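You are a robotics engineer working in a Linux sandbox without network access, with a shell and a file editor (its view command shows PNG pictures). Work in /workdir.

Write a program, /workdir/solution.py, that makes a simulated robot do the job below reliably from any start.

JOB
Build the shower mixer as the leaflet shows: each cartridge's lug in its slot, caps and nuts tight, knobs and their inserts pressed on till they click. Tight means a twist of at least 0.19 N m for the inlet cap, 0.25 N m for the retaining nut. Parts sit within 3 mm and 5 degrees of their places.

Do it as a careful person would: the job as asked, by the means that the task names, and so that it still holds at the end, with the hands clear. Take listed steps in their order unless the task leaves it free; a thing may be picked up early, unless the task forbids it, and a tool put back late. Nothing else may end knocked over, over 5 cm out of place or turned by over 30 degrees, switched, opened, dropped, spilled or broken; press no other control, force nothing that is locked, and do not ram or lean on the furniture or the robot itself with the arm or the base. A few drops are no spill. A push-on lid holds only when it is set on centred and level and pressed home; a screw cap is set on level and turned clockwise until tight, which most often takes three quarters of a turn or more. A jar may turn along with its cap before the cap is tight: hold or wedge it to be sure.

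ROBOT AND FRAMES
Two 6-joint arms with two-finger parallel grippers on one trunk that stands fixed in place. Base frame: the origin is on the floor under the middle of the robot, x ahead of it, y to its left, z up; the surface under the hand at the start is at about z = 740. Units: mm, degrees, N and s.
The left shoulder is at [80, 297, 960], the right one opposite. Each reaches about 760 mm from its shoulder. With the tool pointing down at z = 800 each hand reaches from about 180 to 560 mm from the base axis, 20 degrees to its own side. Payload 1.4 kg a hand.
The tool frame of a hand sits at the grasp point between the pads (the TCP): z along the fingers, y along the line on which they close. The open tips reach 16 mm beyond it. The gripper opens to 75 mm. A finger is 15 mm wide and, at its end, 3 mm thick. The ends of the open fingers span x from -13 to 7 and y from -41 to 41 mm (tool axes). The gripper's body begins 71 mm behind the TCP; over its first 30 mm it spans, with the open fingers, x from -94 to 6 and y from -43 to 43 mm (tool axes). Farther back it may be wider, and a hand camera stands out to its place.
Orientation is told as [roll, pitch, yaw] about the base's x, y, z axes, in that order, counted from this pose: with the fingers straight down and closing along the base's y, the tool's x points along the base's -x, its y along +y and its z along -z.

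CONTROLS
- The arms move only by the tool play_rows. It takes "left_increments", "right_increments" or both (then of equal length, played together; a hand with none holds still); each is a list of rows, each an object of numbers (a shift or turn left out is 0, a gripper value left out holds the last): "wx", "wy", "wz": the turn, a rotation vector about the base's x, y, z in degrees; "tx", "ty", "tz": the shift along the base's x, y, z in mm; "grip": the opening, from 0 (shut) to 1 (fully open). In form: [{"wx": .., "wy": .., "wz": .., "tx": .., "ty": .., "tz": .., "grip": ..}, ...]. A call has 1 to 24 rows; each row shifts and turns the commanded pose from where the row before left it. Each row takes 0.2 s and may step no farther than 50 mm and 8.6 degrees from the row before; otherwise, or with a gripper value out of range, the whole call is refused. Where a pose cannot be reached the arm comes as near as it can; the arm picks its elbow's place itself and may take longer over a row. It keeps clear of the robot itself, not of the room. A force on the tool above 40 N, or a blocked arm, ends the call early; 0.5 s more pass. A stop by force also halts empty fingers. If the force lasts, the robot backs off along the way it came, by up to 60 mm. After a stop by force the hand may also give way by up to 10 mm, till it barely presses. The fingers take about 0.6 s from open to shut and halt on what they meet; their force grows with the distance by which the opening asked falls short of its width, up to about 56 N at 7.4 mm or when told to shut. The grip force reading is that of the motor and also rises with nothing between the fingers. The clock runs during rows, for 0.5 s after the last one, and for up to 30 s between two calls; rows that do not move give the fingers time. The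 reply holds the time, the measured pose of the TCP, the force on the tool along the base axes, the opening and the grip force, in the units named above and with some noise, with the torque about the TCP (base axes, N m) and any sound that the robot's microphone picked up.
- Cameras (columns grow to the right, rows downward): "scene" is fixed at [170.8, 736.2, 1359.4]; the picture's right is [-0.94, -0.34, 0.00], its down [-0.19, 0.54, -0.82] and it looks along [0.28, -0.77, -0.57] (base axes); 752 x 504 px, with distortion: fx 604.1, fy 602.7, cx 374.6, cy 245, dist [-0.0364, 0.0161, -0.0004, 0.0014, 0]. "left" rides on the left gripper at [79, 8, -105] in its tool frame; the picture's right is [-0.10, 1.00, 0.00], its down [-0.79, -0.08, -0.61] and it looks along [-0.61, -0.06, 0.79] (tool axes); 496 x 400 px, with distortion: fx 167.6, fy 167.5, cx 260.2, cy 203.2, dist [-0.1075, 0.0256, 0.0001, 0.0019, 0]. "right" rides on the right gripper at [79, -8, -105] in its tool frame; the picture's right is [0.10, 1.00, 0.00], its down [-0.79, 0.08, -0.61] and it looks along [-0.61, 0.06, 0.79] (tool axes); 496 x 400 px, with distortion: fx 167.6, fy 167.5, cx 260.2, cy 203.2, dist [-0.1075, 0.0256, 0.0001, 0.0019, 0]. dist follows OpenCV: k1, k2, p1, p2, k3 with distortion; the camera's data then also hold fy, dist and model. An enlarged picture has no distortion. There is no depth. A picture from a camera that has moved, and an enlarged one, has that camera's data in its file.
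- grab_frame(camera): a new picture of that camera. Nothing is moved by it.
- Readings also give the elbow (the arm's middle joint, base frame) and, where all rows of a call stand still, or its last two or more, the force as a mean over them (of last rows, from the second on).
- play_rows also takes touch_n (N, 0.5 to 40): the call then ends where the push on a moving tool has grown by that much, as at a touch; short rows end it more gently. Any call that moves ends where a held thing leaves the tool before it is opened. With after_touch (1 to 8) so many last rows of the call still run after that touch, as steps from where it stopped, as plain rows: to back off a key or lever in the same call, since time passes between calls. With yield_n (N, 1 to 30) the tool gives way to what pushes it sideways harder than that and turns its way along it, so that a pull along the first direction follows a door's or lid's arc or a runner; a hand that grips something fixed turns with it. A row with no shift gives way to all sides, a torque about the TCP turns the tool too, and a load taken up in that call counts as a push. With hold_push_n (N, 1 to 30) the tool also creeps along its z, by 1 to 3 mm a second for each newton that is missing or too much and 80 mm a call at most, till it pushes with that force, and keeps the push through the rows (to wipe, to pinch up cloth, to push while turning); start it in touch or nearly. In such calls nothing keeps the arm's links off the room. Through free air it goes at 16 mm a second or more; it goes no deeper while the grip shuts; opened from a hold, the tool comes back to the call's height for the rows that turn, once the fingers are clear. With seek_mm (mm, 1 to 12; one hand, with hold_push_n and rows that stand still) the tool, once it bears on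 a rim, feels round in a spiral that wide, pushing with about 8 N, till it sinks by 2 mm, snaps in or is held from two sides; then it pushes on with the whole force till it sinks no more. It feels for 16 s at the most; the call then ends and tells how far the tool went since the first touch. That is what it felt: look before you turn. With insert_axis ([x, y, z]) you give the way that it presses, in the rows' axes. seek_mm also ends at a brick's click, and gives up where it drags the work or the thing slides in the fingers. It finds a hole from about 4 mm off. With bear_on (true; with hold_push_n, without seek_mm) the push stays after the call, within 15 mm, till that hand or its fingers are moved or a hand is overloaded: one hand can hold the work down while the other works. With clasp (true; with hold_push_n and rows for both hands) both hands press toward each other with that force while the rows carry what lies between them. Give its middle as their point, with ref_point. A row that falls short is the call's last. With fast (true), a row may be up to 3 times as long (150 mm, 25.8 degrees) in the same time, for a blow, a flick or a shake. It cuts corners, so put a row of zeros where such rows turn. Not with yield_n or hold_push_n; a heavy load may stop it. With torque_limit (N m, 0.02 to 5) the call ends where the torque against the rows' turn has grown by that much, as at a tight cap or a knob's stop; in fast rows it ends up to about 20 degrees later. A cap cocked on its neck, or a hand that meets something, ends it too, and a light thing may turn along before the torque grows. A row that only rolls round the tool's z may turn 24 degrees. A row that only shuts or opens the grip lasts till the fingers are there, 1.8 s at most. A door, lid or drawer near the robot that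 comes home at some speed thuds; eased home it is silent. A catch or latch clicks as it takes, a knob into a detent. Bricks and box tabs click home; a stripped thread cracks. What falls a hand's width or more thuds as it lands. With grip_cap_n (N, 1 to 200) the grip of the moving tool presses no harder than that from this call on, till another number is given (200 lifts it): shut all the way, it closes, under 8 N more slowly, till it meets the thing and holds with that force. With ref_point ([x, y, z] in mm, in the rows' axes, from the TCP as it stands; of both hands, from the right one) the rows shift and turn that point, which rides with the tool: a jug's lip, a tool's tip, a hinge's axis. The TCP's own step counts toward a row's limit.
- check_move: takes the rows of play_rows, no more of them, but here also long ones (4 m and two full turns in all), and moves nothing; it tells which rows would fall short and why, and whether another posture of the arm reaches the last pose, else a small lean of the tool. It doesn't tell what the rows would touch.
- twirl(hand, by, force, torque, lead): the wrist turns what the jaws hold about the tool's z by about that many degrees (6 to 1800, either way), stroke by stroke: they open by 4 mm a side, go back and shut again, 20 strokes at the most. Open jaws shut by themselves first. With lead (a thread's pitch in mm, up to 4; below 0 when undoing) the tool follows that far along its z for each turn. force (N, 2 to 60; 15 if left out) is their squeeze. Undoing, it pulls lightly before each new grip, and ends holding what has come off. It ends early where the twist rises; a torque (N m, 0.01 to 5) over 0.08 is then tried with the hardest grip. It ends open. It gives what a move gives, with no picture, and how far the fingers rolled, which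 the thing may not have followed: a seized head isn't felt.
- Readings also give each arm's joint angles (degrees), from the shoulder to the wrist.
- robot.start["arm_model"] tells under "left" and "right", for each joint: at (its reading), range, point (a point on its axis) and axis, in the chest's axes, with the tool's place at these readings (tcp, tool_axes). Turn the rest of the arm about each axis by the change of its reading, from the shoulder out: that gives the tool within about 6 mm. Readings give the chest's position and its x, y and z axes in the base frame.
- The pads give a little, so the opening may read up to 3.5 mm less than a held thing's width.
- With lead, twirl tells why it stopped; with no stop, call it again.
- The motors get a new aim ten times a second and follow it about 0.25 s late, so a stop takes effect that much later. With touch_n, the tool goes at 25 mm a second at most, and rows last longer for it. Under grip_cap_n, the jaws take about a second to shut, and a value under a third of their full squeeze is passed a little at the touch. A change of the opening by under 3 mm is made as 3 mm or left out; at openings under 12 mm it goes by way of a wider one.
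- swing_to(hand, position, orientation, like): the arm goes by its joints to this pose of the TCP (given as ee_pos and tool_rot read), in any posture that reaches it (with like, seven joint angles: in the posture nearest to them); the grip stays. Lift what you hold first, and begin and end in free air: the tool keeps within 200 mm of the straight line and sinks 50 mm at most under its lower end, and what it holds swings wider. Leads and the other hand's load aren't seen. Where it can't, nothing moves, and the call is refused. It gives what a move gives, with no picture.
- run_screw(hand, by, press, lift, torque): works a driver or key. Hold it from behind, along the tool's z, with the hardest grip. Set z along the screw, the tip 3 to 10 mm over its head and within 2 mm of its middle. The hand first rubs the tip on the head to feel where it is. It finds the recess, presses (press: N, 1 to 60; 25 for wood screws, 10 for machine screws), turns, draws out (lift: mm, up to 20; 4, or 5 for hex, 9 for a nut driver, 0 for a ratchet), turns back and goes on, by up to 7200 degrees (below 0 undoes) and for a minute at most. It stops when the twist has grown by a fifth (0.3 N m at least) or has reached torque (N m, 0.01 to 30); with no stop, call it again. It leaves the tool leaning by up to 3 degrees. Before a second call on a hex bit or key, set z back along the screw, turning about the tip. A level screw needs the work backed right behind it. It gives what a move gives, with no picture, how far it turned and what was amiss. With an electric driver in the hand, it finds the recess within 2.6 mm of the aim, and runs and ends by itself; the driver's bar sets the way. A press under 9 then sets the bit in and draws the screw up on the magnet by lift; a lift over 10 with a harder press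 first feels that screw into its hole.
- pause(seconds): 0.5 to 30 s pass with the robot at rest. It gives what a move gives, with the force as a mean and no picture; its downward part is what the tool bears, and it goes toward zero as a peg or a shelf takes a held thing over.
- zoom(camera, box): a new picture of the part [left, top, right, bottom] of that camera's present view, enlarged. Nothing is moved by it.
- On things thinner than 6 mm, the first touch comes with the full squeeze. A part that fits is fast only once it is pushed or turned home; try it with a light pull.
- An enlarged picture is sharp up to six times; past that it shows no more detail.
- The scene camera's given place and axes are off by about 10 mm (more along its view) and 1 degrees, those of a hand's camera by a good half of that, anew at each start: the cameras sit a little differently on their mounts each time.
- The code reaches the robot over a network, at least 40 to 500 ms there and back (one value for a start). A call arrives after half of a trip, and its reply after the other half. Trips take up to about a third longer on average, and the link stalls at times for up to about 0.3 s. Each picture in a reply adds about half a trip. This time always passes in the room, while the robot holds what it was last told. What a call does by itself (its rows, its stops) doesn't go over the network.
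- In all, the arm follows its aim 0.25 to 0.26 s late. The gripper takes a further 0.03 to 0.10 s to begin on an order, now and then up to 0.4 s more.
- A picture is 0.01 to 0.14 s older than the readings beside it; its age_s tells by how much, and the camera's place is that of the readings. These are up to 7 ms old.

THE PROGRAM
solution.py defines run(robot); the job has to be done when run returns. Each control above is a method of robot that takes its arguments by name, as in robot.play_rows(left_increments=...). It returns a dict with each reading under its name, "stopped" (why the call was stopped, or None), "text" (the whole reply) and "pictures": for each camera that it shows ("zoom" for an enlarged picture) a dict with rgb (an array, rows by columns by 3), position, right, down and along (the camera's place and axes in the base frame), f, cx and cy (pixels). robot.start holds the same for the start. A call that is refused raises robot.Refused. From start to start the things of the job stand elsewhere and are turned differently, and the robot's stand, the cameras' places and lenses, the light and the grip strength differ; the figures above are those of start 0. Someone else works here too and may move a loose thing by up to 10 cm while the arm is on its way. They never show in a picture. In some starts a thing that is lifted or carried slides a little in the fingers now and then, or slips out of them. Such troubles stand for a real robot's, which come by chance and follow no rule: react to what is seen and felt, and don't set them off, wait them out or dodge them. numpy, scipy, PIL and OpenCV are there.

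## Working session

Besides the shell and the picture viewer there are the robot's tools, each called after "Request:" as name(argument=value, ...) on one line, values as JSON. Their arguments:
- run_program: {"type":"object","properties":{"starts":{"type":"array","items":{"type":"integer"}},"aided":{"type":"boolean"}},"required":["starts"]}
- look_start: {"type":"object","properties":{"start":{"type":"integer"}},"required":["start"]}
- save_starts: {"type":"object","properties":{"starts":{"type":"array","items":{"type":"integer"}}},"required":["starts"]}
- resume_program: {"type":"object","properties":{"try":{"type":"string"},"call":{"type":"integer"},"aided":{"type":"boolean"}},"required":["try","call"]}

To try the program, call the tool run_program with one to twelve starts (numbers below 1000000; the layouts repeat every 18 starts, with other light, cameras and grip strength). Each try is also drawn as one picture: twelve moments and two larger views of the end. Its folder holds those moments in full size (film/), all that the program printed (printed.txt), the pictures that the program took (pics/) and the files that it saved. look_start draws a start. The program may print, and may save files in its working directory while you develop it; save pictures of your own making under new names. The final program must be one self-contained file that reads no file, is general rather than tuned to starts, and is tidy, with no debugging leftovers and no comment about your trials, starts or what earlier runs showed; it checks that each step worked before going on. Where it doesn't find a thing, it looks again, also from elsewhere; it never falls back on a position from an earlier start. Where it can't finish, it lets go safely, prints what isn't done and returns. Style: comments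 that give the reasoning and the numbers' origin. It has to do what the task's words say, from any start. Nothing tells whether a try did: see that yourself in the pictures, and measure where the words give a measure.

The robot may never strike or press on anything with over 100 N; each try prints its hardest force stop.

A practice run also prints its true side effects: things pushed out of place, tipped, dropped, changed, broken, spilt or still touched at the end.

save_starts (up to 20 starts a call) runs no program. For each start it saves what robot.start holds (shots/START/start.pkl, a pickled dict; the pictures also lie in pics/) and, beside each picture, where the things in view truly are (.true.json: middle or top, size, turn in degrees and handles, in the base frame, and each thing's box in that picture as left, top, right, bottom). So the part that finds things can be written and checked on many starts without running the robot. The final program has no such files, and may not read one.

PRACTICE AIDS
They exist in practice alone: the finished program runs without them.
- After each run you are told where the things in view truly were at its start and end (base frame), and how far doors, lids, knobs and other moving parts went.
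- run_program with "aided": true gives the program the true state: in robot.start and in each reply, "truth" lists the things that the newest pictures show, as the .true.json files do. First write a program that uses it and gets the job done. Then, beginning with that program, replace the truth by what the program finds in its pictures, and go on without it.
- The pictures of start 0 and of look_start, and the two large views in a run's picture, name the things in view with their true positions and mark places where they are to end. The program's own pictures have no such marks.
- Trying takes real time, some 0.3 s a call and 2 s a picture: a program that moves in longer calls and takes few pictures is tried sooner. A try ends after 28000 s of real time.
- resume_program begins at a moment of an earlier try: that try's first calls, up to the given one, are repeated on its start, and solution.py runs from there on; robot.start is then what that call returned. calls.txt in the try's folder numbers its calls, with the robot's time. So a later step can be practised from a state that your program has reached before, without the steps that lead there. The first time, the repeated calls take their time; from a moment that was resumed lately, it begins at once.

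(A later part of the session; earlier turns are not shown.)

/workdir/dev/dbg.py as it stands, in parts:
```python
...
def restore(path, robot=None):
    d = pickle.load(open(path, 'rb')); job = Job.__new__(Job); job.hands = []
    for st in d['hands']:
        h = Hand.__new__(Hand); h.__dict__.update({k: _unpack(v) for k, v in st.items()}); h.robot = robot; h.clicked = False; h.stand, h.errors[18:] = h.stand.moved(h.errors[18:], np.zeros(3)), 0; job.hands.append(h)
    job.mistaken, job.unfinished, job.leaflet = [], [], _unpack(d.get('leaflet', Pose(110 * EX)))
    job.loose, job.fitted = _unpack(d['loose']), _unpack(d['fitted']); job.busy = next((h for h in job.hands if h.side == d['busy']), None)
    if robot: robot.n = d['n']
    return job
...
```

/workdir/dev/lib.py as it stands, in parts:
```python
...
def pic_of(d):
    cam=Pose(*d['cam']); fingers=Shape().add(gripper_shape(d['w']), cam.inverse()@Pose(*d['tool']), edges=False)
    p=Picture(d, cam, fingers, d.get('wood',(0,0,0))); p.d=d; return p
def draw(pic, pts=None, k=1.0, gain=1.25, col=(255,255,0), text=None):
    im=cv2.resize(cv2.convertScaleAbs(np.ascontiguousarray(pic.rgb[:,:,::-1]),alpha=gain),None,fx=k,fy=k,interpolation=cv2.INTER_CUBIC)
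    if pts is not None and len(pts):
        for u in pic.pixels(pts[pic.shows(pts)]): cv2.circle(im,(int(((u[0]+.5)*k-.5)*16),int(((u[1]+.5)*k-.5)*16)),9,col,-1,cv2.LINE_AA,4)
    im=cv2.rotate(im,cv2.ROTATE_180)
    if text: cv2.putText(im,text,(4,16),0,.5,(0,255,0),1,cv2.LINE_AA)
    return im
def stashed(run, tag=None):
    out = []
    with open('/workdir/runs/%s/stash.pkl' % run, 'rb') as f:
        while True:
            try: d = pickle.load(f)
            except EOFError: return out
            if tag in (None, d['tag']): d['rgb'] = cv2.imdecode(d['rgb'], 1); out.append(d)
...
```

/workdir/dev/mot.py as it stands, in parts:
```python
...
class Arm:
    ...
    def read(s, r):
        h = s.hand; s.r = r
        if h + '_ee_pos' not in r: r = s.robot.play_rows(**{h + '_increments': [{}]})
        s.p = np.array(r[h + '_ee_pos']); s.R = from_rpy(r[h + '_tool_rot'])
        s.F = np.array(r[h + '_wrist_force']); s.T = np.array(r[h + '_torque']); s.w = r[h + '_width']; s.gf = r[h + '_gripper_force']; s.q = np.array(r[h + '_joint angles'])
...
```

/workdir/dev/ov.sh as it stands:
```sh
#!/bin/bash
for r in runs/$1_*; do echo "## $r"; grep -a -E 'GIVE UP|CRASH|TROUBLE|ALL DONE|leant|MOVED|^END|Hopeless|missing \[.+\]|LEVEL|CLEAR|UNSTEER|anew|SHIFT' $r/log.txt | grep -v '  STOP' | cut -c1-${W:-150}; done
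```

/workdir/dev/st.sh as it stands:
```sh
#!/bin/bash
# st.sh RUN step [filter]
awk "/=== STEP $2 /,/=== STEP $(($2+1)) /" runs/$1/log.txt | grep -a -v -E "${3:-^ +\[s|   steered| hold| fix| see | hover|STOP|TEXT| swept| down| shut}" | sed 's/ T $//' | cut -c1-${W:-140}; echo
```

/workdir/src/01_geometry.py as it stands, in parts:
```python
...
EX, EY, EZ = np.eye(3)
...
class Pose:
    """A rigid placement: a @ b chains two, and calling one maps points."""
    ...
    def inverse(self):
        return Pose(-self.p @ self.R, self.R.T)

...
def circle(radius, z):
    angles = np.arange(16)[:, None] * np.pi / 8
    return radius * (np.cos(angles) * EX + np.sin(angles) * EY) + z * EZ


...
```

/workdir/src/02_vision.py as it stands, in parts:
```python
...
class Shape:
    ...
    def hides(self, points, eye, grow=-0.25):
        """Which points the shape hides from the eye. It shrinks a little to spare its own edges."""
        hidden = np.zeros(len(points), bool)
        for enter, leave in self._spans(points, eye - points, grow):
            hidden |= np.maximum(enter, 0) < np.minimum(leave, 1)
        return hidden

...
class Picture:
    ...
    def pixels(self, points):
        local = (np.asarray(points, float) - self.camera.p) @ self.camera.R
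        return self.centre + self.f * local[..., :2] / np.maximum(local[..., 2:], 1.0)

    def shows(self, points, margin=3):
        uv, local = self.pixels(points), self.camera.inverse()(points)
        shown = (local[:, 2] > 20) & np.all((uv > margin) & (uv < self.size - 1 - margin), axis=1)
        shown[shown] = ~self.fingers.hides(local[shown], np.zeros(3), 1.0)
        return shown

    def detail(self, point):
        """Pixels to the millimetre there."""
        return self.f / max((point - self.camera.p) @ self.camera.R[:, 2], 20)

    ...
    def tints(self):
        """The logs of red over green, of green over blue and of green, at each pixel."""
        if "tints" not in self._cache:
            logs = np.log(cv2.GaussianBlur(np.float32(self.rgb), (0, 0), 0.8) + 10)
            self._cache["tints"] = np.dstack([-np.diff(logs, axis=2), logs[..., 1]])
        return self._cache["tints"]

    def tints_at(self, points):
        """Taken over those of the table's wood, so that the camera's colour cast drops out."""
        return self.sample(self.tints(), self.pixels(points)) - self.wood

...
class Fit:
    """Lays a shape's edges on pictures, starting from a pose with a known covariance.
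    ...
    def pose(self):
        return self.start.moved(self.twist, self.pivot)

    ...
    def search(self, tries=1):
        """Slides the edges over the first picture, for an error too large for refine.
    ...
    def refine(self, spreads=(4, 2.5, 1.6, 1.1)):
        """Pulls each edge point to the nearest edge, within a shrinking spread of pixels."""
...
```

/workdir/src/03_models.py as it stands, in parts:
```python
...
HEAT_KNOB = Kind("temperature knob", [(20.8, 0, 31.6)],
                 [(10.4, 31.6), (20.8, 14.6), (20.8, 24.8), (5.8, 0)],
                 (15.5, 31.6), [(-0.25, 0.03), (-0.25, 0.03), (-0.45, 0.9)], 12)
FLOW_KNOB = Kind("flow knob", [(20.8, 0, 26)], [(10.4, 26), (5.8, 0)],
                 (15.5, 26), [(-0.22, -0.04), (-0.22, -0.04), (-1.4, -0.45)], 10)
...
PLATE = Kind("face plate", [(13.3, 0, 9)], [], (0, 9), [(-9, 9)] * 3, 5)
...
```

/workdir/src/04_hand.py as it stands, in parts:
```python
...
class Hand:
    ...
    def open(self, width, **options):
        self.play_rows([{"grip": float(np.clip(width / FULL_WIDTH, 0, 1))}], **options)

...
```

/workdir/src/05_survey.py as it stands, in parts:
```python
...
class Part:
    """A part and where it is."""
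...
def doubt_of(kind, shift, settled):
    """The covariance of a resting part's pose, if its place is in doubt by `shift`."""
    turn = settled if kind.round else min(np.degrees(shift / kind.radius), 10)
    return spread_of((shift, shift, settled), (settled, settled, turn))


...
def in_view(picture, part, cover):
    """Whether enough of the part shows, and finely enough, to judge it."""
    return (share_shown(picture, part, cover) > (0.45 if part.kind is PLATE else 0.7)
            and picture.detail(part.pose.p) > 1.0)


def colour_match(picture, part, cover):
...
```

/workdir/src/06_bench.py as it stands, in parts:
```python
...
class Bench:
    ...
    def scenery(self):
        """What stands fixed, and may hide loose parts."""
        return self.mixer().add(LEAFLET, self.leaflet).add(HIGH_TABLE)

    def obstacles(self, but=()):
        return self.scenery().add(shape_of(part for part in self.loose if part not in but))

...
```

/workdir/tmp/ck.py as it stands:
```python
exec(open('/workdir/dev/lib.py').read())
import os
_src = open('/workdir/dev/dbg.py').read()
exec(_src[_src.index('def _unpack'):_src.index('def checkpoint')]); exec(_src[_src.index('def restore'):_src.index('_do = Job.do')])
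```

Request:
run_program(starts=[36,38,43,45,34,35,67])

```text
start 36: the program ran to its end; ended at 2348 s after 1309 calls; force stops 0; side effects: none; picture: runs/072_start36/film.png
truly, at the start (base frame, mm): check valve middle [393.0, 251.0, 748.0], turned -77.0 degrees; inlet filter middle [314.0, 142.0, 747.0], turned 10.0 degrees; check valve middle [501.0, -183.0, 748.0], turned 107.0 degrees; inlet filter middle [382.0, -52.0, 747.0], turned -11.0 degrees; thermostatic cartridge middle [360.0, 203.0, 780.0], turned -5.0 degrees; trim sleeve middle [585.0, 321.0, 761.0], turned -146.0 degrees; diverter cartridge middle [639.0, 24.0, 774.0], turned 0.0 degrees; trim sleeve middle [640.0, -227.0, 761.0], turned -32.0 degrees; temperature stop ring middle [632.0, 219.0, 745.0], turned 90.0 degrees; face plate middle [450.0, 52.0, 744.0], turned 90.0 degrees; inlet cap middle [353.0, -111.0, 750.0], turned -145.0 degrees; inlet cap middle [370.0, -6.0, 750.0], turned -165.0 degrees; retaining nut middle [566.0, 241.0, 746.0], turned -91.0 degrees; temperature knob middle [469.0, 274.0, 756.0], turned 125.0 degrees; knob insert middle [370.0, 306.0, 748.0], turned 172.0 degrees; retaining nut middle [344.0, -197.0, 746.0], turned 71.0 degrees
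truly, at the end (base frame, mm): check valve middle [570.0, 134.0, 774.0], turned -65.0 degrees; inlet filter middle [570.0, 133.0, 788.0], turned 10.0 degrees; check valve middle [570.0, -54.0, 774.0], turned 118.0 degrees; inlet filter middle [571.0, -54.0, 788.0], turned -7.0 degrees; thermostatic cartridge middle [568.0, 77.0, 806.0], turned -88.0 degrees; trim sleeve middle [571.0, 77.0, 809.0], turned 155.0 degrees; trim sleeve middle [571.0, 3.0, 809.0], turned -6.0 degrees; temperature stop ring middle [570.0, 78.0, 816.0], turned 72.0 degrees; face plate middle [572.0, 41.0, 818.0], turned 90.0 degrees; inlet cap middle [570.0, -54.0, 799.0], turned -159.0 degrees; inlet cap middle [570.0, 134.0, 799.0], turned -138.0 degrees; retaining nut middle [570.0, 77.0, 804.0], turned -113.0 degrees; temperature knob middle [569.0, 77.0, 847.0], turned 104.0 degrees; knob insert middle [569.0, 78.0, 864.0], turned 145.0 degrees; retaining nut middle [570.0, 3.0, 804.0], turned 83.0 degrees; flow knob middle [570.0, 3.0, 844.0], turned 55.0 degrees

start 38: the program ran to its end; ended at 2428 s after 1274 calls; force stops 0; side effects: none; picture: runs/072_start38/film.png
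truly, at the start (base frame, mm): check valve middle [383.0, -52.0, 748.0], turned 134.0 degrees; inlet filter middle [517.0, -127.0, 747.0], turned 18.0 degrees; check valve middle [350.0, 176.0, 748.0], turned 57.0 degrees; inlet filter middle [520.0, -239.0, 747.0], turned -59.0 degrees; thermostatic cartridge middle [395.0, 220.0, 780.0], turned 21.0 degrees; trim sleeve middle [476.0, 272.0, 761.0], turned 0.0 degrees; diverter cartridge middle [637.0, -74.0, 774.0], turned 73.0 degrees; trim sleeve middle [604.0, -161.0, 761.0], turned -96.0 degrees; temperature stop ring middle [384.0, 340.0, 745.0], turned -174.0 degrees; face plate middle [453.0, 51.0, 744.0], turned -87.0 degrees; inlet cap middle [637.0, 87.0, 750.0], turned -122.0 degrees; inlet cap middle [369.0, -100.0, 750.0], turned 26.0 degrees; retaining nut middle [583.0, 232.0, 746.0], turned -156.0 degrees; temperature knob middle [336.0, 259.0, 756.0], turned -166.0 degrees; knob insert middle [394.0, 279.0, 748.0], turned 153.0 degrees; retaining nut middle [355.0, -208.0, 746.0], turned -148.0 degrees
truly, at the end (base frame, mm): check valve middle [570.0, -54.0, 774.0], turned 123.0 degrees; inlet filter middle [570.0, 135.0, 788.0], turned 42.0 degrees; check valve middle [570.0, 134.0, 774.0], turned 59.0 degrees; inlet filter middle [569.0, -54.0, 788.0], turned -44.0 degrees; thermostatic cartridge middle [568.0, 77.0, 806.0], turned -87.0 degrees; trim sleeve middle [571.0, 76.0, 809.0], turned -22.0 degrees; diverter cartridge middle [568.0, 3.0, 812.0], turned -89.0 degrees; trim sleeve middle [570.0, 2.0, 809.0], turned -80.0 degrees; temperature stop ring middle [570.0, 77.0, 816.0], turned 157.0 degrees; face plate middle [571.0, 39.0, 818.0], turned -90.0 degrees; inlet cap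 middle [570.0, 134.0, 799.0], turned -134.0 degrees; inlet cap middle [570.0, -54.0, 799.0], turned 20.0 degrees; retaining nut middle [570.0, 77.0, 804.0], turned -173.0 degrees; temperature knob middle [570.0, 77.0, 847.0], turned 180.0 degrees; knob insert middle [570.0, 77.0, 864.0], turned 134.0 degrees; retaining nut middle [570.0, 3.0, 804.0], turned -135.0 degrees

start 43: the program ran to its end; ended at 2226 s after 1397 calls; force stops 0; side effects: none; picture: runs/072_start43/film.png
truly, at the start (base frame, mm): check valve middle [307.0, 104.0, 748.0], turned 169.0 degrees; inlet filter middle [267.0, -23.0, 747.0], turned -123.0 degrees; check valve middle [491.0, 198.0, 748.0], turned 50.0 degrees; inlet filter middle [589.0, -147.0, 747.0], turned 56.0 degrees; thermostatic cartridge middle [388.0, 207.0, 780.0], turned -49.0 degrees; trim sleeve middle [317.0, 200.0, 761.0], turned -169.0 degrees; diverter cartridge middle [423.0, -130.0, 774.0], turned -119.0 degrees; trim sleeve middle [360.0, -318.0, 761.0], turned -3.0 degrees; temperature stop ring middle [470.0, 142.0, 745.0], turned 33.0 degrees; face plate middle [392.0, 40.0, 744.0], turned -92.0 degrees; inlet cap middle [541.0, -189.0, 750.0], turned 109.0 degrees; inlet cap middle [354.0, -124.0, 750.0], turned 120.0 degrees; retaining nut middle [661.0, 276.0, 746.0], turned 89.0 degrees; temperature knob middle [573.0, 227.0, 756.0], turned 154.0 degrees; knob insert middle [454.0, 249.0, 748.0], turned -106.0 degrees; retaining nut middle [406.0, -195.0, 746.0], turned 169.0 degrees
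truly, at the end (base frame, mm): check valve middle [520.0, -104.0, 774.0], turned 147.0 degrees; inlet filter middle [520.0, 84.0, 789.0], turned -68.0 degrees; check valve middle [520.0, 84.0, 774.0], turned 42.0 degrees; inlet filter middle [520.0, -104.0, 788.0], turned 81.0 degrees; thermostatic cartridge middle [518.0, 27.0, 806.0], turned -88.0 degrees; trim sleeve middle [521.0, 27.0, 809.0], turned 164.0 degrees; diverter cartridge middle [518.0, -47.0, 812.0], turned -91.0 degrees; trim sleeve middle [520.0, -48.0, 809.0], turned 32.0 degrees; temperature stop ring middle [520.0, 27.0, 816.0], turned 51.0 degrees; face plate middle [521.0, -11.0, 818.0], turned -90.0 degrees; inlet cap middle [520.0, -104.0, 799.0], turned 120.0 degrees; inlet cap middle [520.0, 84.0, 799.0], turned 152.0 degrees; retaining nut middle [520.0, 27.0, 804.0], turned 33.0 degrees; temperature knob middle [520.0, 27.0, 847.0], turned 132.0 degrees; knob insert middle [520.0, 27.0, 864.0], turned -129.0 degrees; retaining nut middle [520.0, -47.0, 804.0], turned 179.0 degrees

start 45: the program ran to its end; ended at 2107 s after 1234 calls; force stops 0; side effects: none; picture: runs/072_start45/film.png
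truly, at the start (base frame, mm): check valve middle [285.0, 78.0, 748.0], turned 111.0 degrees; inlet filter middle [295.0, -85.0, 747.0], turned -57.0 degrees; check valve middle [307.0, -230.0, 748.0], turned 61.0 degrees; inlet filter middle [459.0, 32.0, 747.0], turned 93.0 degrees; thermostatic cartridge middle [364.0, 227.0, 780.0], turned 118.0 degrees; trim sleeve middle [629.0, 261.0, 761.0], turned -26.0 degrees; diverter cartridge middle [592.0, -52.0, 774.0], turned 140.0 degrees; trim sleeve middle [447.0, -300.0, 761.0], turned -39.0 degrees; temperature stop ring middle [554.0, 165.0, 745.0], turned -124.0 degrees; face plate middle [400.0, -10.0, 744.0], turned -90.0 degrees; inlet cap middle [321.0, -28.0, 750.0], turned 155.0 degrees; inlet cap middle [336.0, 165.0, 750.0], turned 125.0 degrees; retaining nut middle [453.0, 204.0, 746.0], turned -18.0 degrees; temperature knob middle [465.0, 276.0, 756.0], turned -172.0 degrees; knob insert middle [305.0, 237.0, 748.0], turned 60.0 degrees; retaining nut middle [404.0, -201.0, 746.0], turned 166.0 degrees
truly, at the end (base frame, mm): check valve middle [520.0, 84.0, 774.0], turned 136.0 degrees; inlet filter middle [520.0, -104.0, 788.0], turned -79.0 degrees; check valve middle [520.0, -105.0, 774.0], turned 50.0 degrees; inlet filter middle [519.0, 85.0, 788.0], turned 70.0 degrees; thermostatic cartridge middle [518.0, 27.0, 806.0], turned -89.0 degrees; trim sleeve middle [520.0, 28.0, 809.0], turned -60.0 degrees; trim sleeve middle [521.0, -46.0, 809.0], turned -11.0 degrees; temperature stop ring middle [520.0, 28.0, 816.0], turned -140.0 degrees; face plate middle [521.0, -9.0, 818.0], turned -90.0 degrees; inlet cap middle [520.0, -104.0, 799.0], turned 133.0 degrees; inlet cap middle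 [520.0, 84.0, 799.0], turned 126.0 degrees; retaining nut middle [520.0, 27.0, 804.0], turned -35.0 degrees; temperature knob middle [520.0, 27.0, 847.0], turned 140.0 degrees; knob insert middle [520.0, 27.0, 864.0], turned 29.0 degrees; retaining nut middle [520.0, -47.0, 804.0], turned 177.0 degrees; flow knob middle [520.0, -47.0, 844.0], turned 74.0 degrees

start 34: the program ran to its end; ended at 2249 s after 1413 calls; force stops 0; side effects: none; picture: runs/072_start34/film.png
truly, at the start (base frame, mm): check valve middle [393.0, 182.0, 748.0], turned 8.0 degrees; inlet filter middle [344.0, 166.0, 747.0], turned -113.0 degrees; check valve middle [395.0, 289.0, 748.0], turned 101.0 degrees; inlet filter middle [333.0, -318.0, 747.0], turned -33.0 degrees; thermostatic cartridge middle [296.0, 220.0, 780.0], turned -81.0 degrees; trim sleeve middle [576.0, 182.0, 761.0], turned -72.0 degrees; diverter cartridge middle [584.0, 3.0, 774.0], turned -146.0 degrees; trim sleeve middle [388.0, -156.0, 761.0], turned -86.0 degrees; temperature stop ring middle [437.0, 183.0, 745.0], turned 91.0 degrees; face plate middle [384.0, 7.0, 744.0], turned 87.0 degrees; inlet cap middle [369.0, 228.0, 750.0], turned -104.0 degrees; inlet cap middle [307.0, -33.0, 750.0], turned 54.0 degrees; retaining nut middle [294.0, 58.0, 746.0], turned -108.0 degrees; temperature knob middle [456.0, 243.0, 756.0], turned -94.0 degrees; knob insert middle [556.0, 243.0, 748.0], turned 20.0 degrees; retaining nut middle [315.0, -151.0, 746.0], turned -70.0 degrees
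truly, at the end (base frame, mm): check valve middle [520.0, -104.0, 774.0], turned -25.0 degrees; inlet filter middle [520.0, 84.0, 788.0], turned -144.0 degrees; check valve middle [520.0, 84.0, 774.0], turned 71.0 degrees; inlet filter middle [520.0, -104.0, 788.0], turned -17.0 degrees; thermostatic cartridge middle [518.0, 27.0, 806.0], turned -91.0 degrees; trim sleeve middle [521.0, 27.0, 809.0], turned -93.0 degrees; diverter cartridge middle [518.0, -47.0, 812.0], turned -91.0 degrees; trim sleeve middle [520.0, -46.0, 809.0], turned -82.0 degrees; temperature stop ring middle [520.0, 26.0, 816.0], turned 78.0 degrees; face plate middle [521.0, -10.0, 818.0], turned 89.0 degrees; inlet cap middle [520.0, 84.0, 799.0], turned -116.0 degrees; inlet cap middle [520.0, -104.0, 799.0], turned 30.0 degrees; retaining nut middle [520.0, 27.0, 804.0], turned -100.0 degrees; temperature knob middle [470.0, 241.0, 756.0], turned -95.0 degrees; knob insert middle [556.0, 243.0, 748.0], turned 20.0 degrees; retaining nut middle [520.0, -47.0, 804.0], turned -80.0 degrees

start 35: the program ran to its end; ended at 2193 s after 1260 calls; force stops 0; side effects: none; picture: runs/072_start35/film.png
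truly, at the start (base frame, mm): check valve middle [474.0, 164.0, 748.0], turned -84.0 degrees; inlet filter middle [314.0, 127.0, 747.0], turned 173.0 degrees; check valve middle [417.0, 227.0, 748.0], turned -139.0 degrees; inlet filter middle [408.0, -297.0, 747.0], turned -84.0 degrees; thermostatic cartridge middle [366.0, 223.0, 780.0], turned 69.0 degrees; trim sleeve middle [515.0, 231.0, 761.0], turned 0.0 degrees; diverter cartridge middle [598.0, -46.0, 774.0], turned 169.0 degrees; trim sleeve middle [461.0, -255.0, 761.0], turned -98.0 degrees; temperature stop ring middle [417.0, 161.0, 745.0], turned -69.0 degrees; face plate middle [403.0, -11.0, 744.0], turned -83.0 degrees; inlet cap middle [324.0, -244.0, 750.0], turned 161.0 degrees; inlet cap middle [313.0, -25.0, 750.0], turned 107.0 degrees; retaining nut middle [642.0, 251.0, 746.0], turned -115.0 degrees; temperature knob middle [305.0, 176.0, 756.0], turned 90.0 degrees; knob insert middle [329.0, 84.0, 748.0], turned -4.0 degrees; retaining nut middle [626.0, -283.0, 746.0], turned -107.0 degrees
truly, at the end (base frame, mm): check valve middle [520.0, -104.0, 774.0], turned -102.0 degrees; inlet filter middle [520.0, 84.0, 788.0], turned -164.0 degrees; check valve middle [520.0, 84.0, 774.0], turned -158.0 degrees; inlet filter middle [520.0, -104.0, 788.0], turned -50.0 degrees; thermostatic cartridge middle [518.0, 27.0, 806.0], turned -90.0 degrees; trim sleeve middle [521.0, 27.0, 809.0], turned -22.0 degrees; diverter cartridge middle [518.0, -47.0, 812.0], turned -88.0 degrees; trim sleeve middle [521.0, -47.0, 809.0], turned -74.0 degrees; temperature stop ring middle [520.0, 27.0, 816.0], turned -79.0 degrees; face plate middle [521.0, -9.0, 818.0], turned -90.0 degrees; inlet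 cap middle [520.0, -104.0, 799.0], turned 173.0 degrees; inlet cap middle [520.0, 84.0, 799.0], turned 137.0 degrees; retaining nut middle [520.0, 27.0, 804.0], turned -135.0 degrees; temperature knob middle [520.0, 27.0, 847.0], turned 64.0 degrees; knob insert middle [520.0, 27.0, 864.0], turned 4.0 degrees; retaining nut middle [520.0, -47.0, 804.0], turned -81.0 degrees

start 67: the program ran to its end; ended at 2149 s after 1371 calls; force stops 0; side effects: none; picture: runs/072_start67/film.png
truly, at the start (base frame, mm): check valve middle [332.0, -16.0, 748.0], turned 89.0 degrees; inlet filter middle [567.0, 209.0, 747.0], turned -12.0 degrees; check valve middle [471.0, -86.0, 748.0], turned -136.0 degrees; inlet filter middle [394.0, -156.0, 747.0], turned -35.0 degrees; thermostatic cartridge middle [451.0, 326.0, 780.0], turned 75.0 degrees; trim sleeve middle [625.0, 258.0, 761.0], turned 179.0 degrees; diverter cartridge middle [351.0, -213.0, 774.0], turned 59.0 degrees; trim sleeve middle [595.0, -151.0, 761.0], turned -153.0 degrees; temperature stop ring middle [428.0, 259.0, 745.0], turned 95.0 degrees; face plate middle [443.0, 89.0, 744.0], turned -95.0 degrees; inlet cap middle [343.0, 112.0, 750.0], turned -46.0 degrees; inlet cap middle [360.0, -59.0, 750.0], turned -162.0 degrees; retaining nut middle [359.0, 242.0, 746.0], turned 111.0 degrees; temperature knob middle [701.0, 313.0, 756.0], turned -47.0 degrees; knob insert middle [548.0, 296.0, 748.0], turned 120.0 degrees; retaining nut middle [637.0, -2.0, 746.0], turned 65.0 degrees
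truly, at the end (base frame, mm): check valve middle [570.0, 134.0, 774.0], turned 120.0 degrees; check valve middle [570.0, -55.0, 774.0], turned -140.0 degrees; inlet filter middle [570.0, -54.0, 788.0], turned -39.0 degrees; thermostatic cartridge middle [568.0, 77.0, 806.0], turned -90.0 degrees; trim sleeve middle [570.0, 77.0, 809.0], turned 155.0 degrees; diverter cartridge middle [568.0, 3.0, 812.0], turned -91.0 degrees; trim sleeve middle [571.0, 3.0, 809.0], turned -138.0 degrees; temperature stop ring middle [569.0, 78.0, 816.0], turned 77.0 degrees; face plate middle [570.0, 40.0, 818.0], turned -90.0 degrees; inlet cap middle [570.0, 134.0, 799.0], turned -20.0 degrees; inlet cap middle [570.0, -54.0, 799.0], turned -176.0 degrees; retaining nut middle [570.0, 77.0, 804.0], turned 96.0 degrees; temperature knob middle [570.0, 77.0, 847.0], turned -79.0 degrees; knob insert middle [570.0, 77.0, 864.0], turned 97.0 degrees; flow knob middle [570.0, 3.0, 844.0], turned -40.0 degrees; knob insert middle [570.0, 3.0, 858.0], turned 63.0 degrees
```

```bash
cd /workdir; W=130 dev/ov.sh 072
```

```text
## runs/072_start34
found [('face plate', 0, 0.71, [-137.0, 17.0, 0.0]), ('trim sleeve', 0, 0.73, [-134.0, -148.0, 0.0]), ('thermostatic cartridge', 0
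  seen anew flow knob 90 0.42 [-212.22, 204.78, 0.0] -137.64
MOVED
  seen anew flow knob 90 0.58 [-207.62, 318.91, 0.0] 179.29
MOVED
  seen anew flow knob 90 0.49 [-277.2, 132.68, 0.0] -164.78
MOVED
SHIFT diverter cartridge 0 [67.09, 14.42, 0.0] left 35 0 -28.98 -51.97 0.66 [-225.0, 0.0, 0.0] beyond 0
  seen anew flow knob 90 0.46 [-279.46, 55.65, 0.0] 18.66
MOVED
  seen anew flow knob 90 0.48 [-278.93, 68.44, 0.0] -16.86
MOVED
TROUBLE something is in the way of the left hand T 
TROUBLE something is in the way of the left hand T 
TROUBLE something is in the way of the left hand T 
TROUBLE something is in the way of the left hand T 
GIVE UP temperature knob T 
CRASH Traceback (most recent call last):
GIVE UP flow knob T 
CRASH Traceback (most recent call last):
GIVE UP red knob insert T 
CRASH Traceback (most recent call last):
GIVE UP blue knob insert T 
ALL DONE 1413 2249.4
## runs/072_start35
SHIFT blue knob insert 0 [64.61, -153.36, 0.0] right 30 0 -20.41 43.87 1.19 [-195.0, -15.0, 0.0] beyond 0
SHIFT diverter cartridge 0 [80.0, -36.85, 0.0] right 35 0 24.07 52.91 0.61 [-225.0, 45.0, 0.0] beyond 0
ALL DONE 1260 2193.0
## runs/072_start36
  seen anew inlet cap 0 0.73 [-132.62, -169.93, 0.0] 0.0
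MOVED
SHIFT diverter cartridge 0 [71.09, -15.4, 0.0] left 38 0 -25.59 -46.1 1.55 [-210.0, -45.0, 0.0] beyond 0
ALL DONE 1309 2348.3
## runs/072_start38
SHIFT diverter cartridge 0 [66.9, -115.1, 0.0] right 38 0 20.69 41.81 1.5 [-195.0, -45.0, 0.0] beyond 0
TROUBLE the retaining nut is not between the fingers T 
TROUBLE the retaining nut is not between the fingers T 
ALL DONE 1274 2428.0
## runs/072_start43
TROUBLE the inlet filter would not go into its place T 
GIVE UP inlet filter T 
ALL DONE 1397 2225.8
## runs/072_start45
  seen anew check valve 0 0.7 [-213.1, 27.4, 0.0] 0.0
MOVED
SHIFT diverter cartridge 0 [73.2, -41.6, 0.0] right 35 0 24.1 48.95 0.46 [-210.0, 15.0, 0.0] beyond 0
   UNSTEERED [-1.5, 1.37, -1.73] 1.02
ALL DONE 1234 2106.5
## runs/072_start67
SHIFT retaining nut 0 [68.59, -42.46, 0.0] right 41 0 1.74 47.21 5.34 [-225.0, -45.0, 0.0] beyond 0
  seen anew trim sleeve 0 0.68 [-40.55, -173.28, 0.0] -0.0
MOVED
ALL DONE 1371 2148.7
```

```bash
cd /workdir; L=runs/072_start34/log.txt; grep -a -n -E "^found|gone\?|anew|MOVED|=== STEP|PICK|TROUBLE|CRASH|Error|Hopeless" $L | cut -c1-190 | sed 's/call.*//' | head -90; grep -a "^found" $L | head -1 | tr '(' '\n' | cut -c1-70 | tr '\n' ' '
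```

```text
12:found [('face plate', 0, 0.71, [-137.0, 17.0, 0.0]), ('trim sleeve', 0, 0.73, [-134.0, -148.0, 0.0]), ('thermostatic cartridge', 0, 0.69, [-225.0, 232.0, 0.0]), ('trim sleeve', 0, 0.67, [
13:=== STEP 0 check valve 
14:PICK check valve [-126.76, 301.18, 0.0] left 30 -0.09 -23.9 0.58
16:  seen anew flow knob 90 0.42 [-212.22, 204.78, 0.0] -137.64
18:MOVED
19:PICK check valve [-125.38, 301.93, 0.0] left 30 -0.68 -24.23 0.58
51:=== STEP 1 check valve 
52:PICK check valve [-128.18, 192.62, 0.0] right 30 55.28 22.77 1.03
53:  gone? flow knob 0.17 [-212.22, 204.78, 0.0]
54:  gone? flow knob 0.14 [-212.22, 204.78, 0.0]
55:  gone? flow knob 0.08 [-212.22, 204.78, 0.0]
56:  seen anew flow knob 90 0.58 [-207.62, 318.91, 0.0] 179.29
58:MOVED
59:PICK check valve [-127.31, 208.41, 0.0] right 35 49.08 22.77 1.81
85:=== STEP 2 inlet filter 
86:PICK inlet filter [-179.6, 191.05, 0.0] left 30 -21.72 -24.34 0.75
87:  gone? flow knob 0.22 [-207.62, 318.91, 0.0]
88:  gone? flow knob 0.21 [-207.62, 318.91, 0.0]
89:  seen anew flow knob 90 0.49 [-277.2, 132.68, 0.0] -164.78
91:MOVED
92:PICK inlet filter [-179.6, 191.05, 0.0] left 25 -21.72 -24.34 1.03
125:=== STEP 3 inlet filter 
126:PICK inlet filter [-188.91, -308.75, 0.0] right 30 -12.63 22.37 1.01
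160:=== STEP 4 inlet cap 
161:PICK inlet cap [-154.03, 240.79, 0.0] left 30 -12.31 -24.68 0.42
216:=== STEP 5 inlet cap 
217:PICK inlet cap [-214.05, -25.39, 0.0] right 30 46.63 22.46 0.29
266:=== STEP 6 thermostatic cartridge 
281:PICK thermostatic cartridge [-223.05, 230.51, 0.0] right 30 65.79 35.31 0.28
347:=== STEP 7 diverter cartridge 
348:PICK diverter cartridge [-223.04, -1.27, 0.0] right 30 50.7 28.59 0.17
408:=== STEP 8 retaining nut 
409:PICK retaining nut [-228.2, 67.27, 0.0] left 30 -45.45 -30.32 0.36
410:  gone? flow knob 0.23 [-262.36, 125.7, 0.0]
411:  gone? flow knob 0.11 [-262.36, 125.7, 0.0]
412:  gone? flow knob 0.18 [-262.36, 125.7, 0.0]
413:  gone? flow knob 0.1 [-262.36, 125.7, 0.0]
414:  seen anew flow knob 90 0.46 [-279.46, 55.65, 0.0] 18.66
416:MOVED
417:PICK retaining nut [-228.2, 67.27, 0.0] right 25 50.3 35.37 2.62
419:  gone? flow knob 0.28 [-279.46, 55.65, 0.0]
420:  gone? flow knob 0.15 [-279.46, 55.65, 0.0]
421:  gone? flow knob 0.23 [-279.46, 55.65, 0.0]
422:  gone? flow knob 0.13 [-279.46, 55.65, 0.0]
423:  seen anew flow knob 90 0.48 [-278.93, 68.44, 0.0] -16.86
425:MOVED
426:PICK retaining nut [-228.2, 67.27, 0.0] left 25 -38.45 -30.32 2.15
494:=== STEP 9 retaining nut 
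495:PICK retaining nut [-207.39, -139.84, 0.0] right 30 37.62 28.73 0.57
565:=== STEP 10 temperature stop ring 
566:PICK temperature stop ring [-84.31, 201.58, 0.0] left 30 -15.81 -30.29 0.21
595:=== STEP 11 trim sleeve 
596:PICK trim sleeve [55.59, 194.51, 0.0] left 30 -12.51 -30.34 0.13
629:=== STEP 12 trim sleeve 
630:PICK trim sleeve [-132.81, -146.07, 0.0] right 30 23.53 28.74 0.12
662:=== STEP 13 face plate 
663:PICK face plate [-137.5, 16.74, 0.0] left 30 -3.19 0.0 4.54
701:=== STEP 14 temperature knob 
702:PICK temperature knob [26.67, -290.47, 0.0] right 30 -0.55 35.42 0.21
766:found [('temperature knob', 0, 0.59, [-65.0, 255.0, 0.0])] missing []
767:PICK temperature knob [-65.45, 254.66, 0.0] left 30 -7.85 -30.3 0.11
787:TROUBLE something is in the way of the left hand T 
798:PICK temperature knob [-62.81, 256.74, 0.0] left 30 -7.45 -30.27 0.12
818:TROUBLE something is in the way of the left hand T 
821:TROUBLE something is in the way of the left hand T 
832:PICK temperature knob [-58.06, 257.38, 0.0] left 30 -7.2 -30.2 0.11
853:TROUBLE something is in the way of the left hand T 
855:=== STEP 15 flow knob 
856:CRASH Traceback (most recent 
871:ValueError: list.remove(x): x not in list
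878:=== STEP 16 red knob insert 
879:CRASH Traceback (most recent 
894:ValueError: list.remove(x): x not in list
897:=== STEP 17 blue knob insert 
898:CRASH Traceback (most recent 
913:ValueError: list.remove(x): x not in list
found [ 'face plate', 0, 0.71, [-137.0, 17.0, 0.0]),  'trim sleeve', 0, 0.73, [-134.0, -148.0, 0.0]),  'thermostatic cartridge', 0, 0.69, [-225.0, 232.0, 0.0]),  'trim sleeve', 0, 0.67, [56.0, 195.0, 0.0]),  'retaining nut', 0, 0.76, [-207.0, -142.0, 0.0]),  'retaining nut', 0, 0.72, [-229.0, 66.0, 0.0]),  'check valve', 0, 0.78, [-128.0, 193.0, 0.0]),  'check valve', 0, 0.77, [-127.0, 301.0, 0.0]),  'blue knob insert', 0, 0.71, [-97.0, -254.0, 0.0]),  'inlet cap', 0, 0.73, [-153.0, 240.0, 0.0]),  'temperature knob', 0, 0.59, [27.0, -290.0, 0.0]),  'inlet cap', 0, 0.69, [-214.0, -25.0, 0.0]),  'temperature stop ring', 0, 0.74, [-84.0, 194.0, 0.0]),  'red knob insert', 0, 0.63, [37.0, 257.0, 0.0]),  'diverter cartridge', 0, 0.52, [67.0, 14.0, 0.0]),  'inlet filter', 0, 0.69, [-178.0, 176.0, 0.0]),  'inlet filter', 0, 0.69, [-189.0, -309.0, 0.0])] missing ['flow knob'] 
```

```bash
cd /workdir; dev/st.sh 072_start43 2 | head -60; dev/st.sh 072_start43 3 | head -40
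```

```text
=== STEP 2 inlet filter call 137 time 200.7 cpu 38.37
PICK inlet filter [-254.35, -17.75, 0.0] left 30 -55.67 -23.79 0.9
 SET inlet filter 0 [0.71, -0.19, 2.24] beyond 2.3 [-1.7, 2.1, 4.9] 0.71
 WIG [0.28, -0.4, 0.05] beyond 0.18 [-0.9, 1.1, 2.1] 0.79
 binds 14.2
 binds 14.2
 dropped 0.0
 depth 0.58 [0.0, 94.0, 42.5]
=== STEP 3 inlet filter call 186 time 268.9 cpu 41.84

=== STEP 3 inlet filter call 186 time 268.9 cpu 41.84
PICK inlet filter [67.62, -138.87, 0.0] right 30 -19.46 21.36 1.82
 SET inlet filter 0 [1.04, 0.27, 2.13] beyond 2.36 [-4.1, -1.8, 3.8] 0.37
 WIG [1.21, 0.06, 2.75] beyond 2.98 [-1.0, -1.6, 3.8] 0.34
 TWIST [1.88, 0.64, 3.23] beyond 3.74 [0.5, -0.6, 4.2] 0.98
 SET inlet filter 0 [1.12, 0.29, 2.14] beyond 2.41 [-2.2, -1.1, 7.3] 0.23
 WIG [1.53, 1.12, 2.84] beyond 3.22 [-2.4, -0.2, 3.7] 0.24
 TWIST [1.98, 1.34, 3.4] beyond 3.93 [-1.7, -0.3, 4.2] 0.78
 SET inlet filter 0.8 [1.16, 0.4, 2.2] beyond 2.48 [-2.5, -2.5, 5.9] 0.13
 WIG [1.25, 0.46, 2.79] beyond 3.03 [-2.7, -0.8, 3.9] 0.23
 TWIST [1.78, 0.48, 2.96] beyond 3.45 [-2.1, -1.0, 4.9] 0.6
 SET inlet filter -0.8 [1.14, -0.37, 2.24] beyond 2.5 [-2.8, -1.7, 5.5] 0.79
 WIG [1.34, -0.39, 2.82] beyond 3.1 [-3.6, -1.7, 1.4] 0.88
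 TWIST [1.81, 0.95, 3.09] beyond 3.58 [-3.3, -2.0, 2.5] 0.61
 SET inlet filter 1.6 [1.04, 0.61, 2.38] beyond 2.57 [-2.7, -1.6, 5.6] 0.46
 WIG [1.32, 0.09, 2.78] beyond 3.06 [-2.6, -1.5, 2.9] 0.62
 TWIST [2.29, 0.69, 3.31] beyond 4.01 [-0.8, -1.0, 2.6] 0.89
 SET inlet filter -1.6 [1.17, -0.76, 2.31] beyond 2.58 [-4.0, -1.7, 5.4] 0.31
 WIG [1.48, -0.34, 2.77] beyond 3.13 [-0.3, -1.1, 4.4] 0.42
 TWIST [1.88, 0.99, 3.15] beyond 3.66 [-2.1, -1.4, 2.7] 0.68
TROUBLE the inlet filter would not go into its place
 put 1.94 0.71 [-1.1, -0.7, 1.8]
 depth 0.33 None
 depth 0.33 None
PICK inlet filter [69.98, -136.53, 0.0] right 25 -5.15 21.52 1.81
 SET inlet filter 0 [0.59, 0.04, -0.33] beyond 0.11 [-1.7, -2.7, 1.8] 0.94
 WIG [1.04, 0.24, -0.37] beyond 0.36 [0.6, -0.1, 0.6] 0.91
 binds 14.2
 binds 14.2
 binds 14.2
 dropped 0.0
 depth 0.71 [0.0, -94.0, 53.5]
 depth 0.71 [0.0, -94.0, 53.5]
 depth 0.7 [0.0, -94.0, 53.5]
 depth 0.7 [0.0, -94.0, 53.5]
 depth 0.71 [0.0, -94.0, 53.5]
 depth 0.7 [0.0, -94.0, 53.5]
GIVE UP inlet filter
=== STEP 4 inlet cap call 467 time 672.5 cpu 58.77
```

```bash
cd /workdir; cat > tmp/t83.py <<'E'
exec(open('/workdir/tmp/ck.py').read())
run='072_start34'
pics=[pic_of(d) for d in stashed(run,'scan')]
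job=restore('runs/%s/ck0.pkl'%run); cover=job.scenery()
ims=[]
for name,p in (('flow',(27,-290,0)),('heat',(-64,254,0))):
    for i,pic in enumerate(pics):
        part=Part(FLOW_KNOB,Pose(p))
        if not in_view(pic,part,cover): continue
        out=[]
        for kind in (FLOW_KNOB,HEAT_KNOB):
            fit = Fit([pic], kind.shape, Pose(p), doubt_of(kind, 3, 0.5), np.array(p,float), cover).search().refine((2.5, 1.6, 1.1))
            pts=fit.pose(kind.patch); t=np.median(pic.tints_at(pts),axis=0)
            out.append('%s sup %.2f col %.2f %s'%(kind.name[:4],fit.support,colour_match(pic,Part(kind,fit.pose),cover),t))
        print(name,i,'%.1f'%pic.detail(np.array(p)),out)
        u=(pic.size-1-pic.pixels(np.array(p)+15*EZ)); im=np.pad(draw(pic,k=2,gain=1.0),((200,200),(200,200),(0,0))); x,y=(2*u).astype(int)+200
        ims.append(im[y-150:y+150,x-150:x+150])
cv2.imwrite('tmp/m.png',np.hstack(ims))
E
python3 tmp/t83.py
```

```text
flow 11 1.7 ['flow sup 0.77 col 0.53 [-0.15 -0.14 -0.11]', 'temp sup 0.59 col 1.00 [-0.15 -0.14 -0.11]']
flow 12 2.4 ['flow sup 0.78 col 0.55 [-0.15 -0.14 -0.12]', 'temp sup 0.59 col 1.00 [-0.15 -0.14 -0.12]']
heat 3 1.9 ['flow sup 0.58 col 0.10 [-0.04 -0.03  0.19]', 'temp sup 0.61 col 1.00 [-0.04 -0.03  0.19]']
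heat 4 2.3 ['flow sup 0.51 col 0.30 [-0.02 -0.   -0.01]', 'temp sup 0.54 col 1.00 [-0.02 -0.   -0.01]']
heat 17 1.9 ['flow sup 0.59 col 0.12 [-0.04 -0.03  0.16]', 'temp sup 0.62 col 1.00 [-0.04 -0.03  0.16]']
heat 18 2.3 ['flow sup 0.53 col 0.23 [-0.02 -0.    0.04]', 'temp sup 0.55 col 1.00 [-0.02 -0.    0.04]']
```

View /workdir/tmp/m.png

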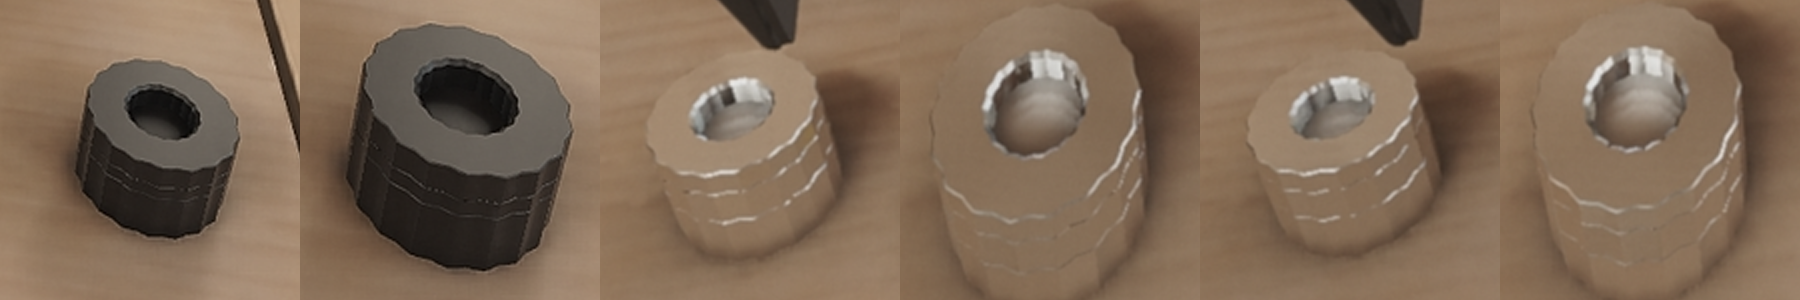

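```bash
cd /workdir; cat > tmp/t84.py <<'E'
exec(open('/workdir/tmp/ck.py').read())
import multiprocessing as mp
log=lambda *a: None
def one(run):
    try: ds=stashed(run,'scan')[:14]; job=restore('runs/%s/ck0.pkl'%run)
    except Exception as e: return []
    pics=[pic_of(d) for d in ds]; out=[]
    if run=='072_start34':
        for p in job.loose:
            if p.kind is HEAT_KNOB: p.kind=FLOW_KNOB
        job.loose.append(Part(HEAT_KNOB,Pose((-64,254,0))))
    for part in job.loose:
        if part.kind is PLATE: continue
        cover=job.obstacles([part])
        for pic in pics:
            if not in_view(pic,part,cover): continue
            kind=part.kind
            fit = Fit([pic], kind.shape, part.pose, doubt_of(kind, 3, 0.5), part.pose.p, cover).search().refine((2.5, 1.6, 1.1))
            def tint(patch):
                eye=pic.camera.p; pts=fit.pose(patch[~kind.shape.hides(patch,fit.pose.inverse()(eye))]); pts=pts[pic.shows(pts)&~cover.hides(pts,eye)]
                return np.median(pic.tints_at(pts),axis=0) if len(pts) else np.full(3,np.nan)
            out.append((run,kind.name,fit.support,colour_match(pic,Part(kind,fit.pose),cover),tint(kind.patch),tint(circle(kind.radius,9)),tint(circle(kind.radius,19))))
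    return out
runs=[os.path.basename(r) for r in sorted(glob.glob('runs/07[12]_*')+glob.glob('runs/069_*')+glob.glob('runs/06[5-8]_*'))]
with mp.Pool(2) as P: R=sum(P.map(one,runs),[])
pickle.dump(R,open('tmp/tints.pkl','wb')); print(len({r[0] for r in R}),'runs')
for name in dict.fromkeys(r[1] for r in R):
    a=[r for r in R if r[1]==name and r[2]>0.4]; T=np.array([r[4] for r in a]); c=np.array([r[3] for r in a]); s=np.array([r[2] for r in a])
    print('%-22s n%3d sup %.2f %.2f col min %.2f p3 %.2f'%(name,len(a),*np.percentile(s,[3,50]),c.min(),np.percentile(c,3)),np.nanpercentile(T,[0,2,98,100],axis=0).T.round(2).tolist())
    if 'knob' in name and 'insert' not in name:
        for k in (5,6): print('      flank',np.nanpercentile(np.array([r[k] for r in a]),[0,2,50,98,100],axis=0).T.round(2).tolist())
E
time python3 tmp/t84.py
```

```text
21 runs
thermostatic cartridge n 42 sup 0.65 0.71 col min 1.00 p3 1.00 [[0.13, 0.14, 0.2, 0.2], [0.31, 0.32, 0.52, 0.53], [-0.55, -0.51, -0.2, -0.18]]
trim sleeve            n 83 sup 0.62 0.68 col min 1.00 p3 1.00 [[-0.06, -0.05, 0.07, 0.07], [-0.08, -0.07, 0.02, 0.03], [-1.27, -1.06, -0.54, -0.53]]
diverter cartridge     n 41 sup 0.67 0.72 col min 0.28 p3 0.43 [[-0.51, -0.49, -0.17, -0.16], [-0.63, -0.63, -0.42, -0.41], [-0.98, -0.98, -0.46, -0.46]]
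retaining nut          n 83 sup 0.69 0.74 col min 1.00 p3 1.00 [[-0.04, -0.03, 0.15, 0.16], [0.37, 0.4, 0.52, 0.54], [-0.37, -0.28, 0.3, 0.45]]
flow knob              n 39 sup 0.68 0.74 col min 0.53 p3 0.60 [[-0.26, -0.21, -0.14, -0.14], [-0.24, -0.2, -0.14, -0.13], [-0.87, -0.86, -0.12, -0.11]]
      flank [[-0.12, -0.11, -0.08, -0.04, -0.03], [-0.13, -0.12, -0.1, -0.06, -0.06], [-1.14, -1.11, -0.92, -0.71, -0.65]]
      flank [[-0.13, -0.13, -0.09, -0.05, -0.02], [-0.14, -0.13, -0.11, -0.07, -0.06], [-1.15, -1.08, -0.86, -0.68, -0.65]]
check valve            n 97 sup 0.73 0.78 col min 0.92 p3 1.00 [[-1.03, -1.01, -0.64, -0.55], [0.07, 0.11, 0.44, 0.44], [-0.18, -0.1, 0.16, 0.21]]
temperature knob       n 37 sup 0.54 0.61 col min 1.00 p3 1.00 [[-0.21, -0.21, 0.02, 0.02], [-0.21, -0.21, 0.01, 0.02], [-0.33, -0.28, 0.62, 0.65]]
      flank [[-0.01, -0.0, 0.01, 0.04, 0.04], [-0.03, -0.02, -0.0, 0.02, 0.03], [-0.31, -0.29, -0.08, -0.0, 0.01]]
      flank [[-0.01, -0.01, 0.01, 0.03, 0.03], [-0.04, -0.03, 0.0, 0.02, 0.02], [-0.3, -0.29, -0.07, 0.02, 0.02]]
temperature stop ring  n 45 sup 0.72 0.75 col min 1.00 p3 1.00 [[-0.03, -0.03, 0.06, 0.06], [0.89, 0.92, 1.36, 1.38], [-0.01, 0.02, 0.41, 0.45]]
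inlet cap              n 86 sup 0.62 0.69 col min 0.04 p3 0.48 [[-0.15, -0.14, 0.14, 0.16], [0.1, 0.18, 0.52, 0.54], [-0.24, -0.22, 0.54, 0.71]]
blue knob insert       n 42 sup 0.60 0.65 col min 1.00 p3 1.00 [[-0.64, -0.64, -0.39, -0.37], [-0.72, -0.71, -0.5, -0.49], [-0.63, -0.61, 0.06, 0.12]]
red knob insert        n 44 sup 0.60 0.64 col min 0.77 p3 1.00 [[0.59, 0.82, 0.99, 0.99], [-0.17, -0.1, -0.02, -0.01], [-0.96, -0.89, -0.59, -0.41]]
inlet filter           n 95 sup 0.58 0.67 col min 0.54 p3 1.00 [[-0.22, -0.21, -0.1, -0.03], [-0.22, -0.21, -0.11, -0.04], [-0.47, -0.28, 0.24, 0.37]]
real	0m43.103s
user	1m1.162s
sys	0m7.535s
```

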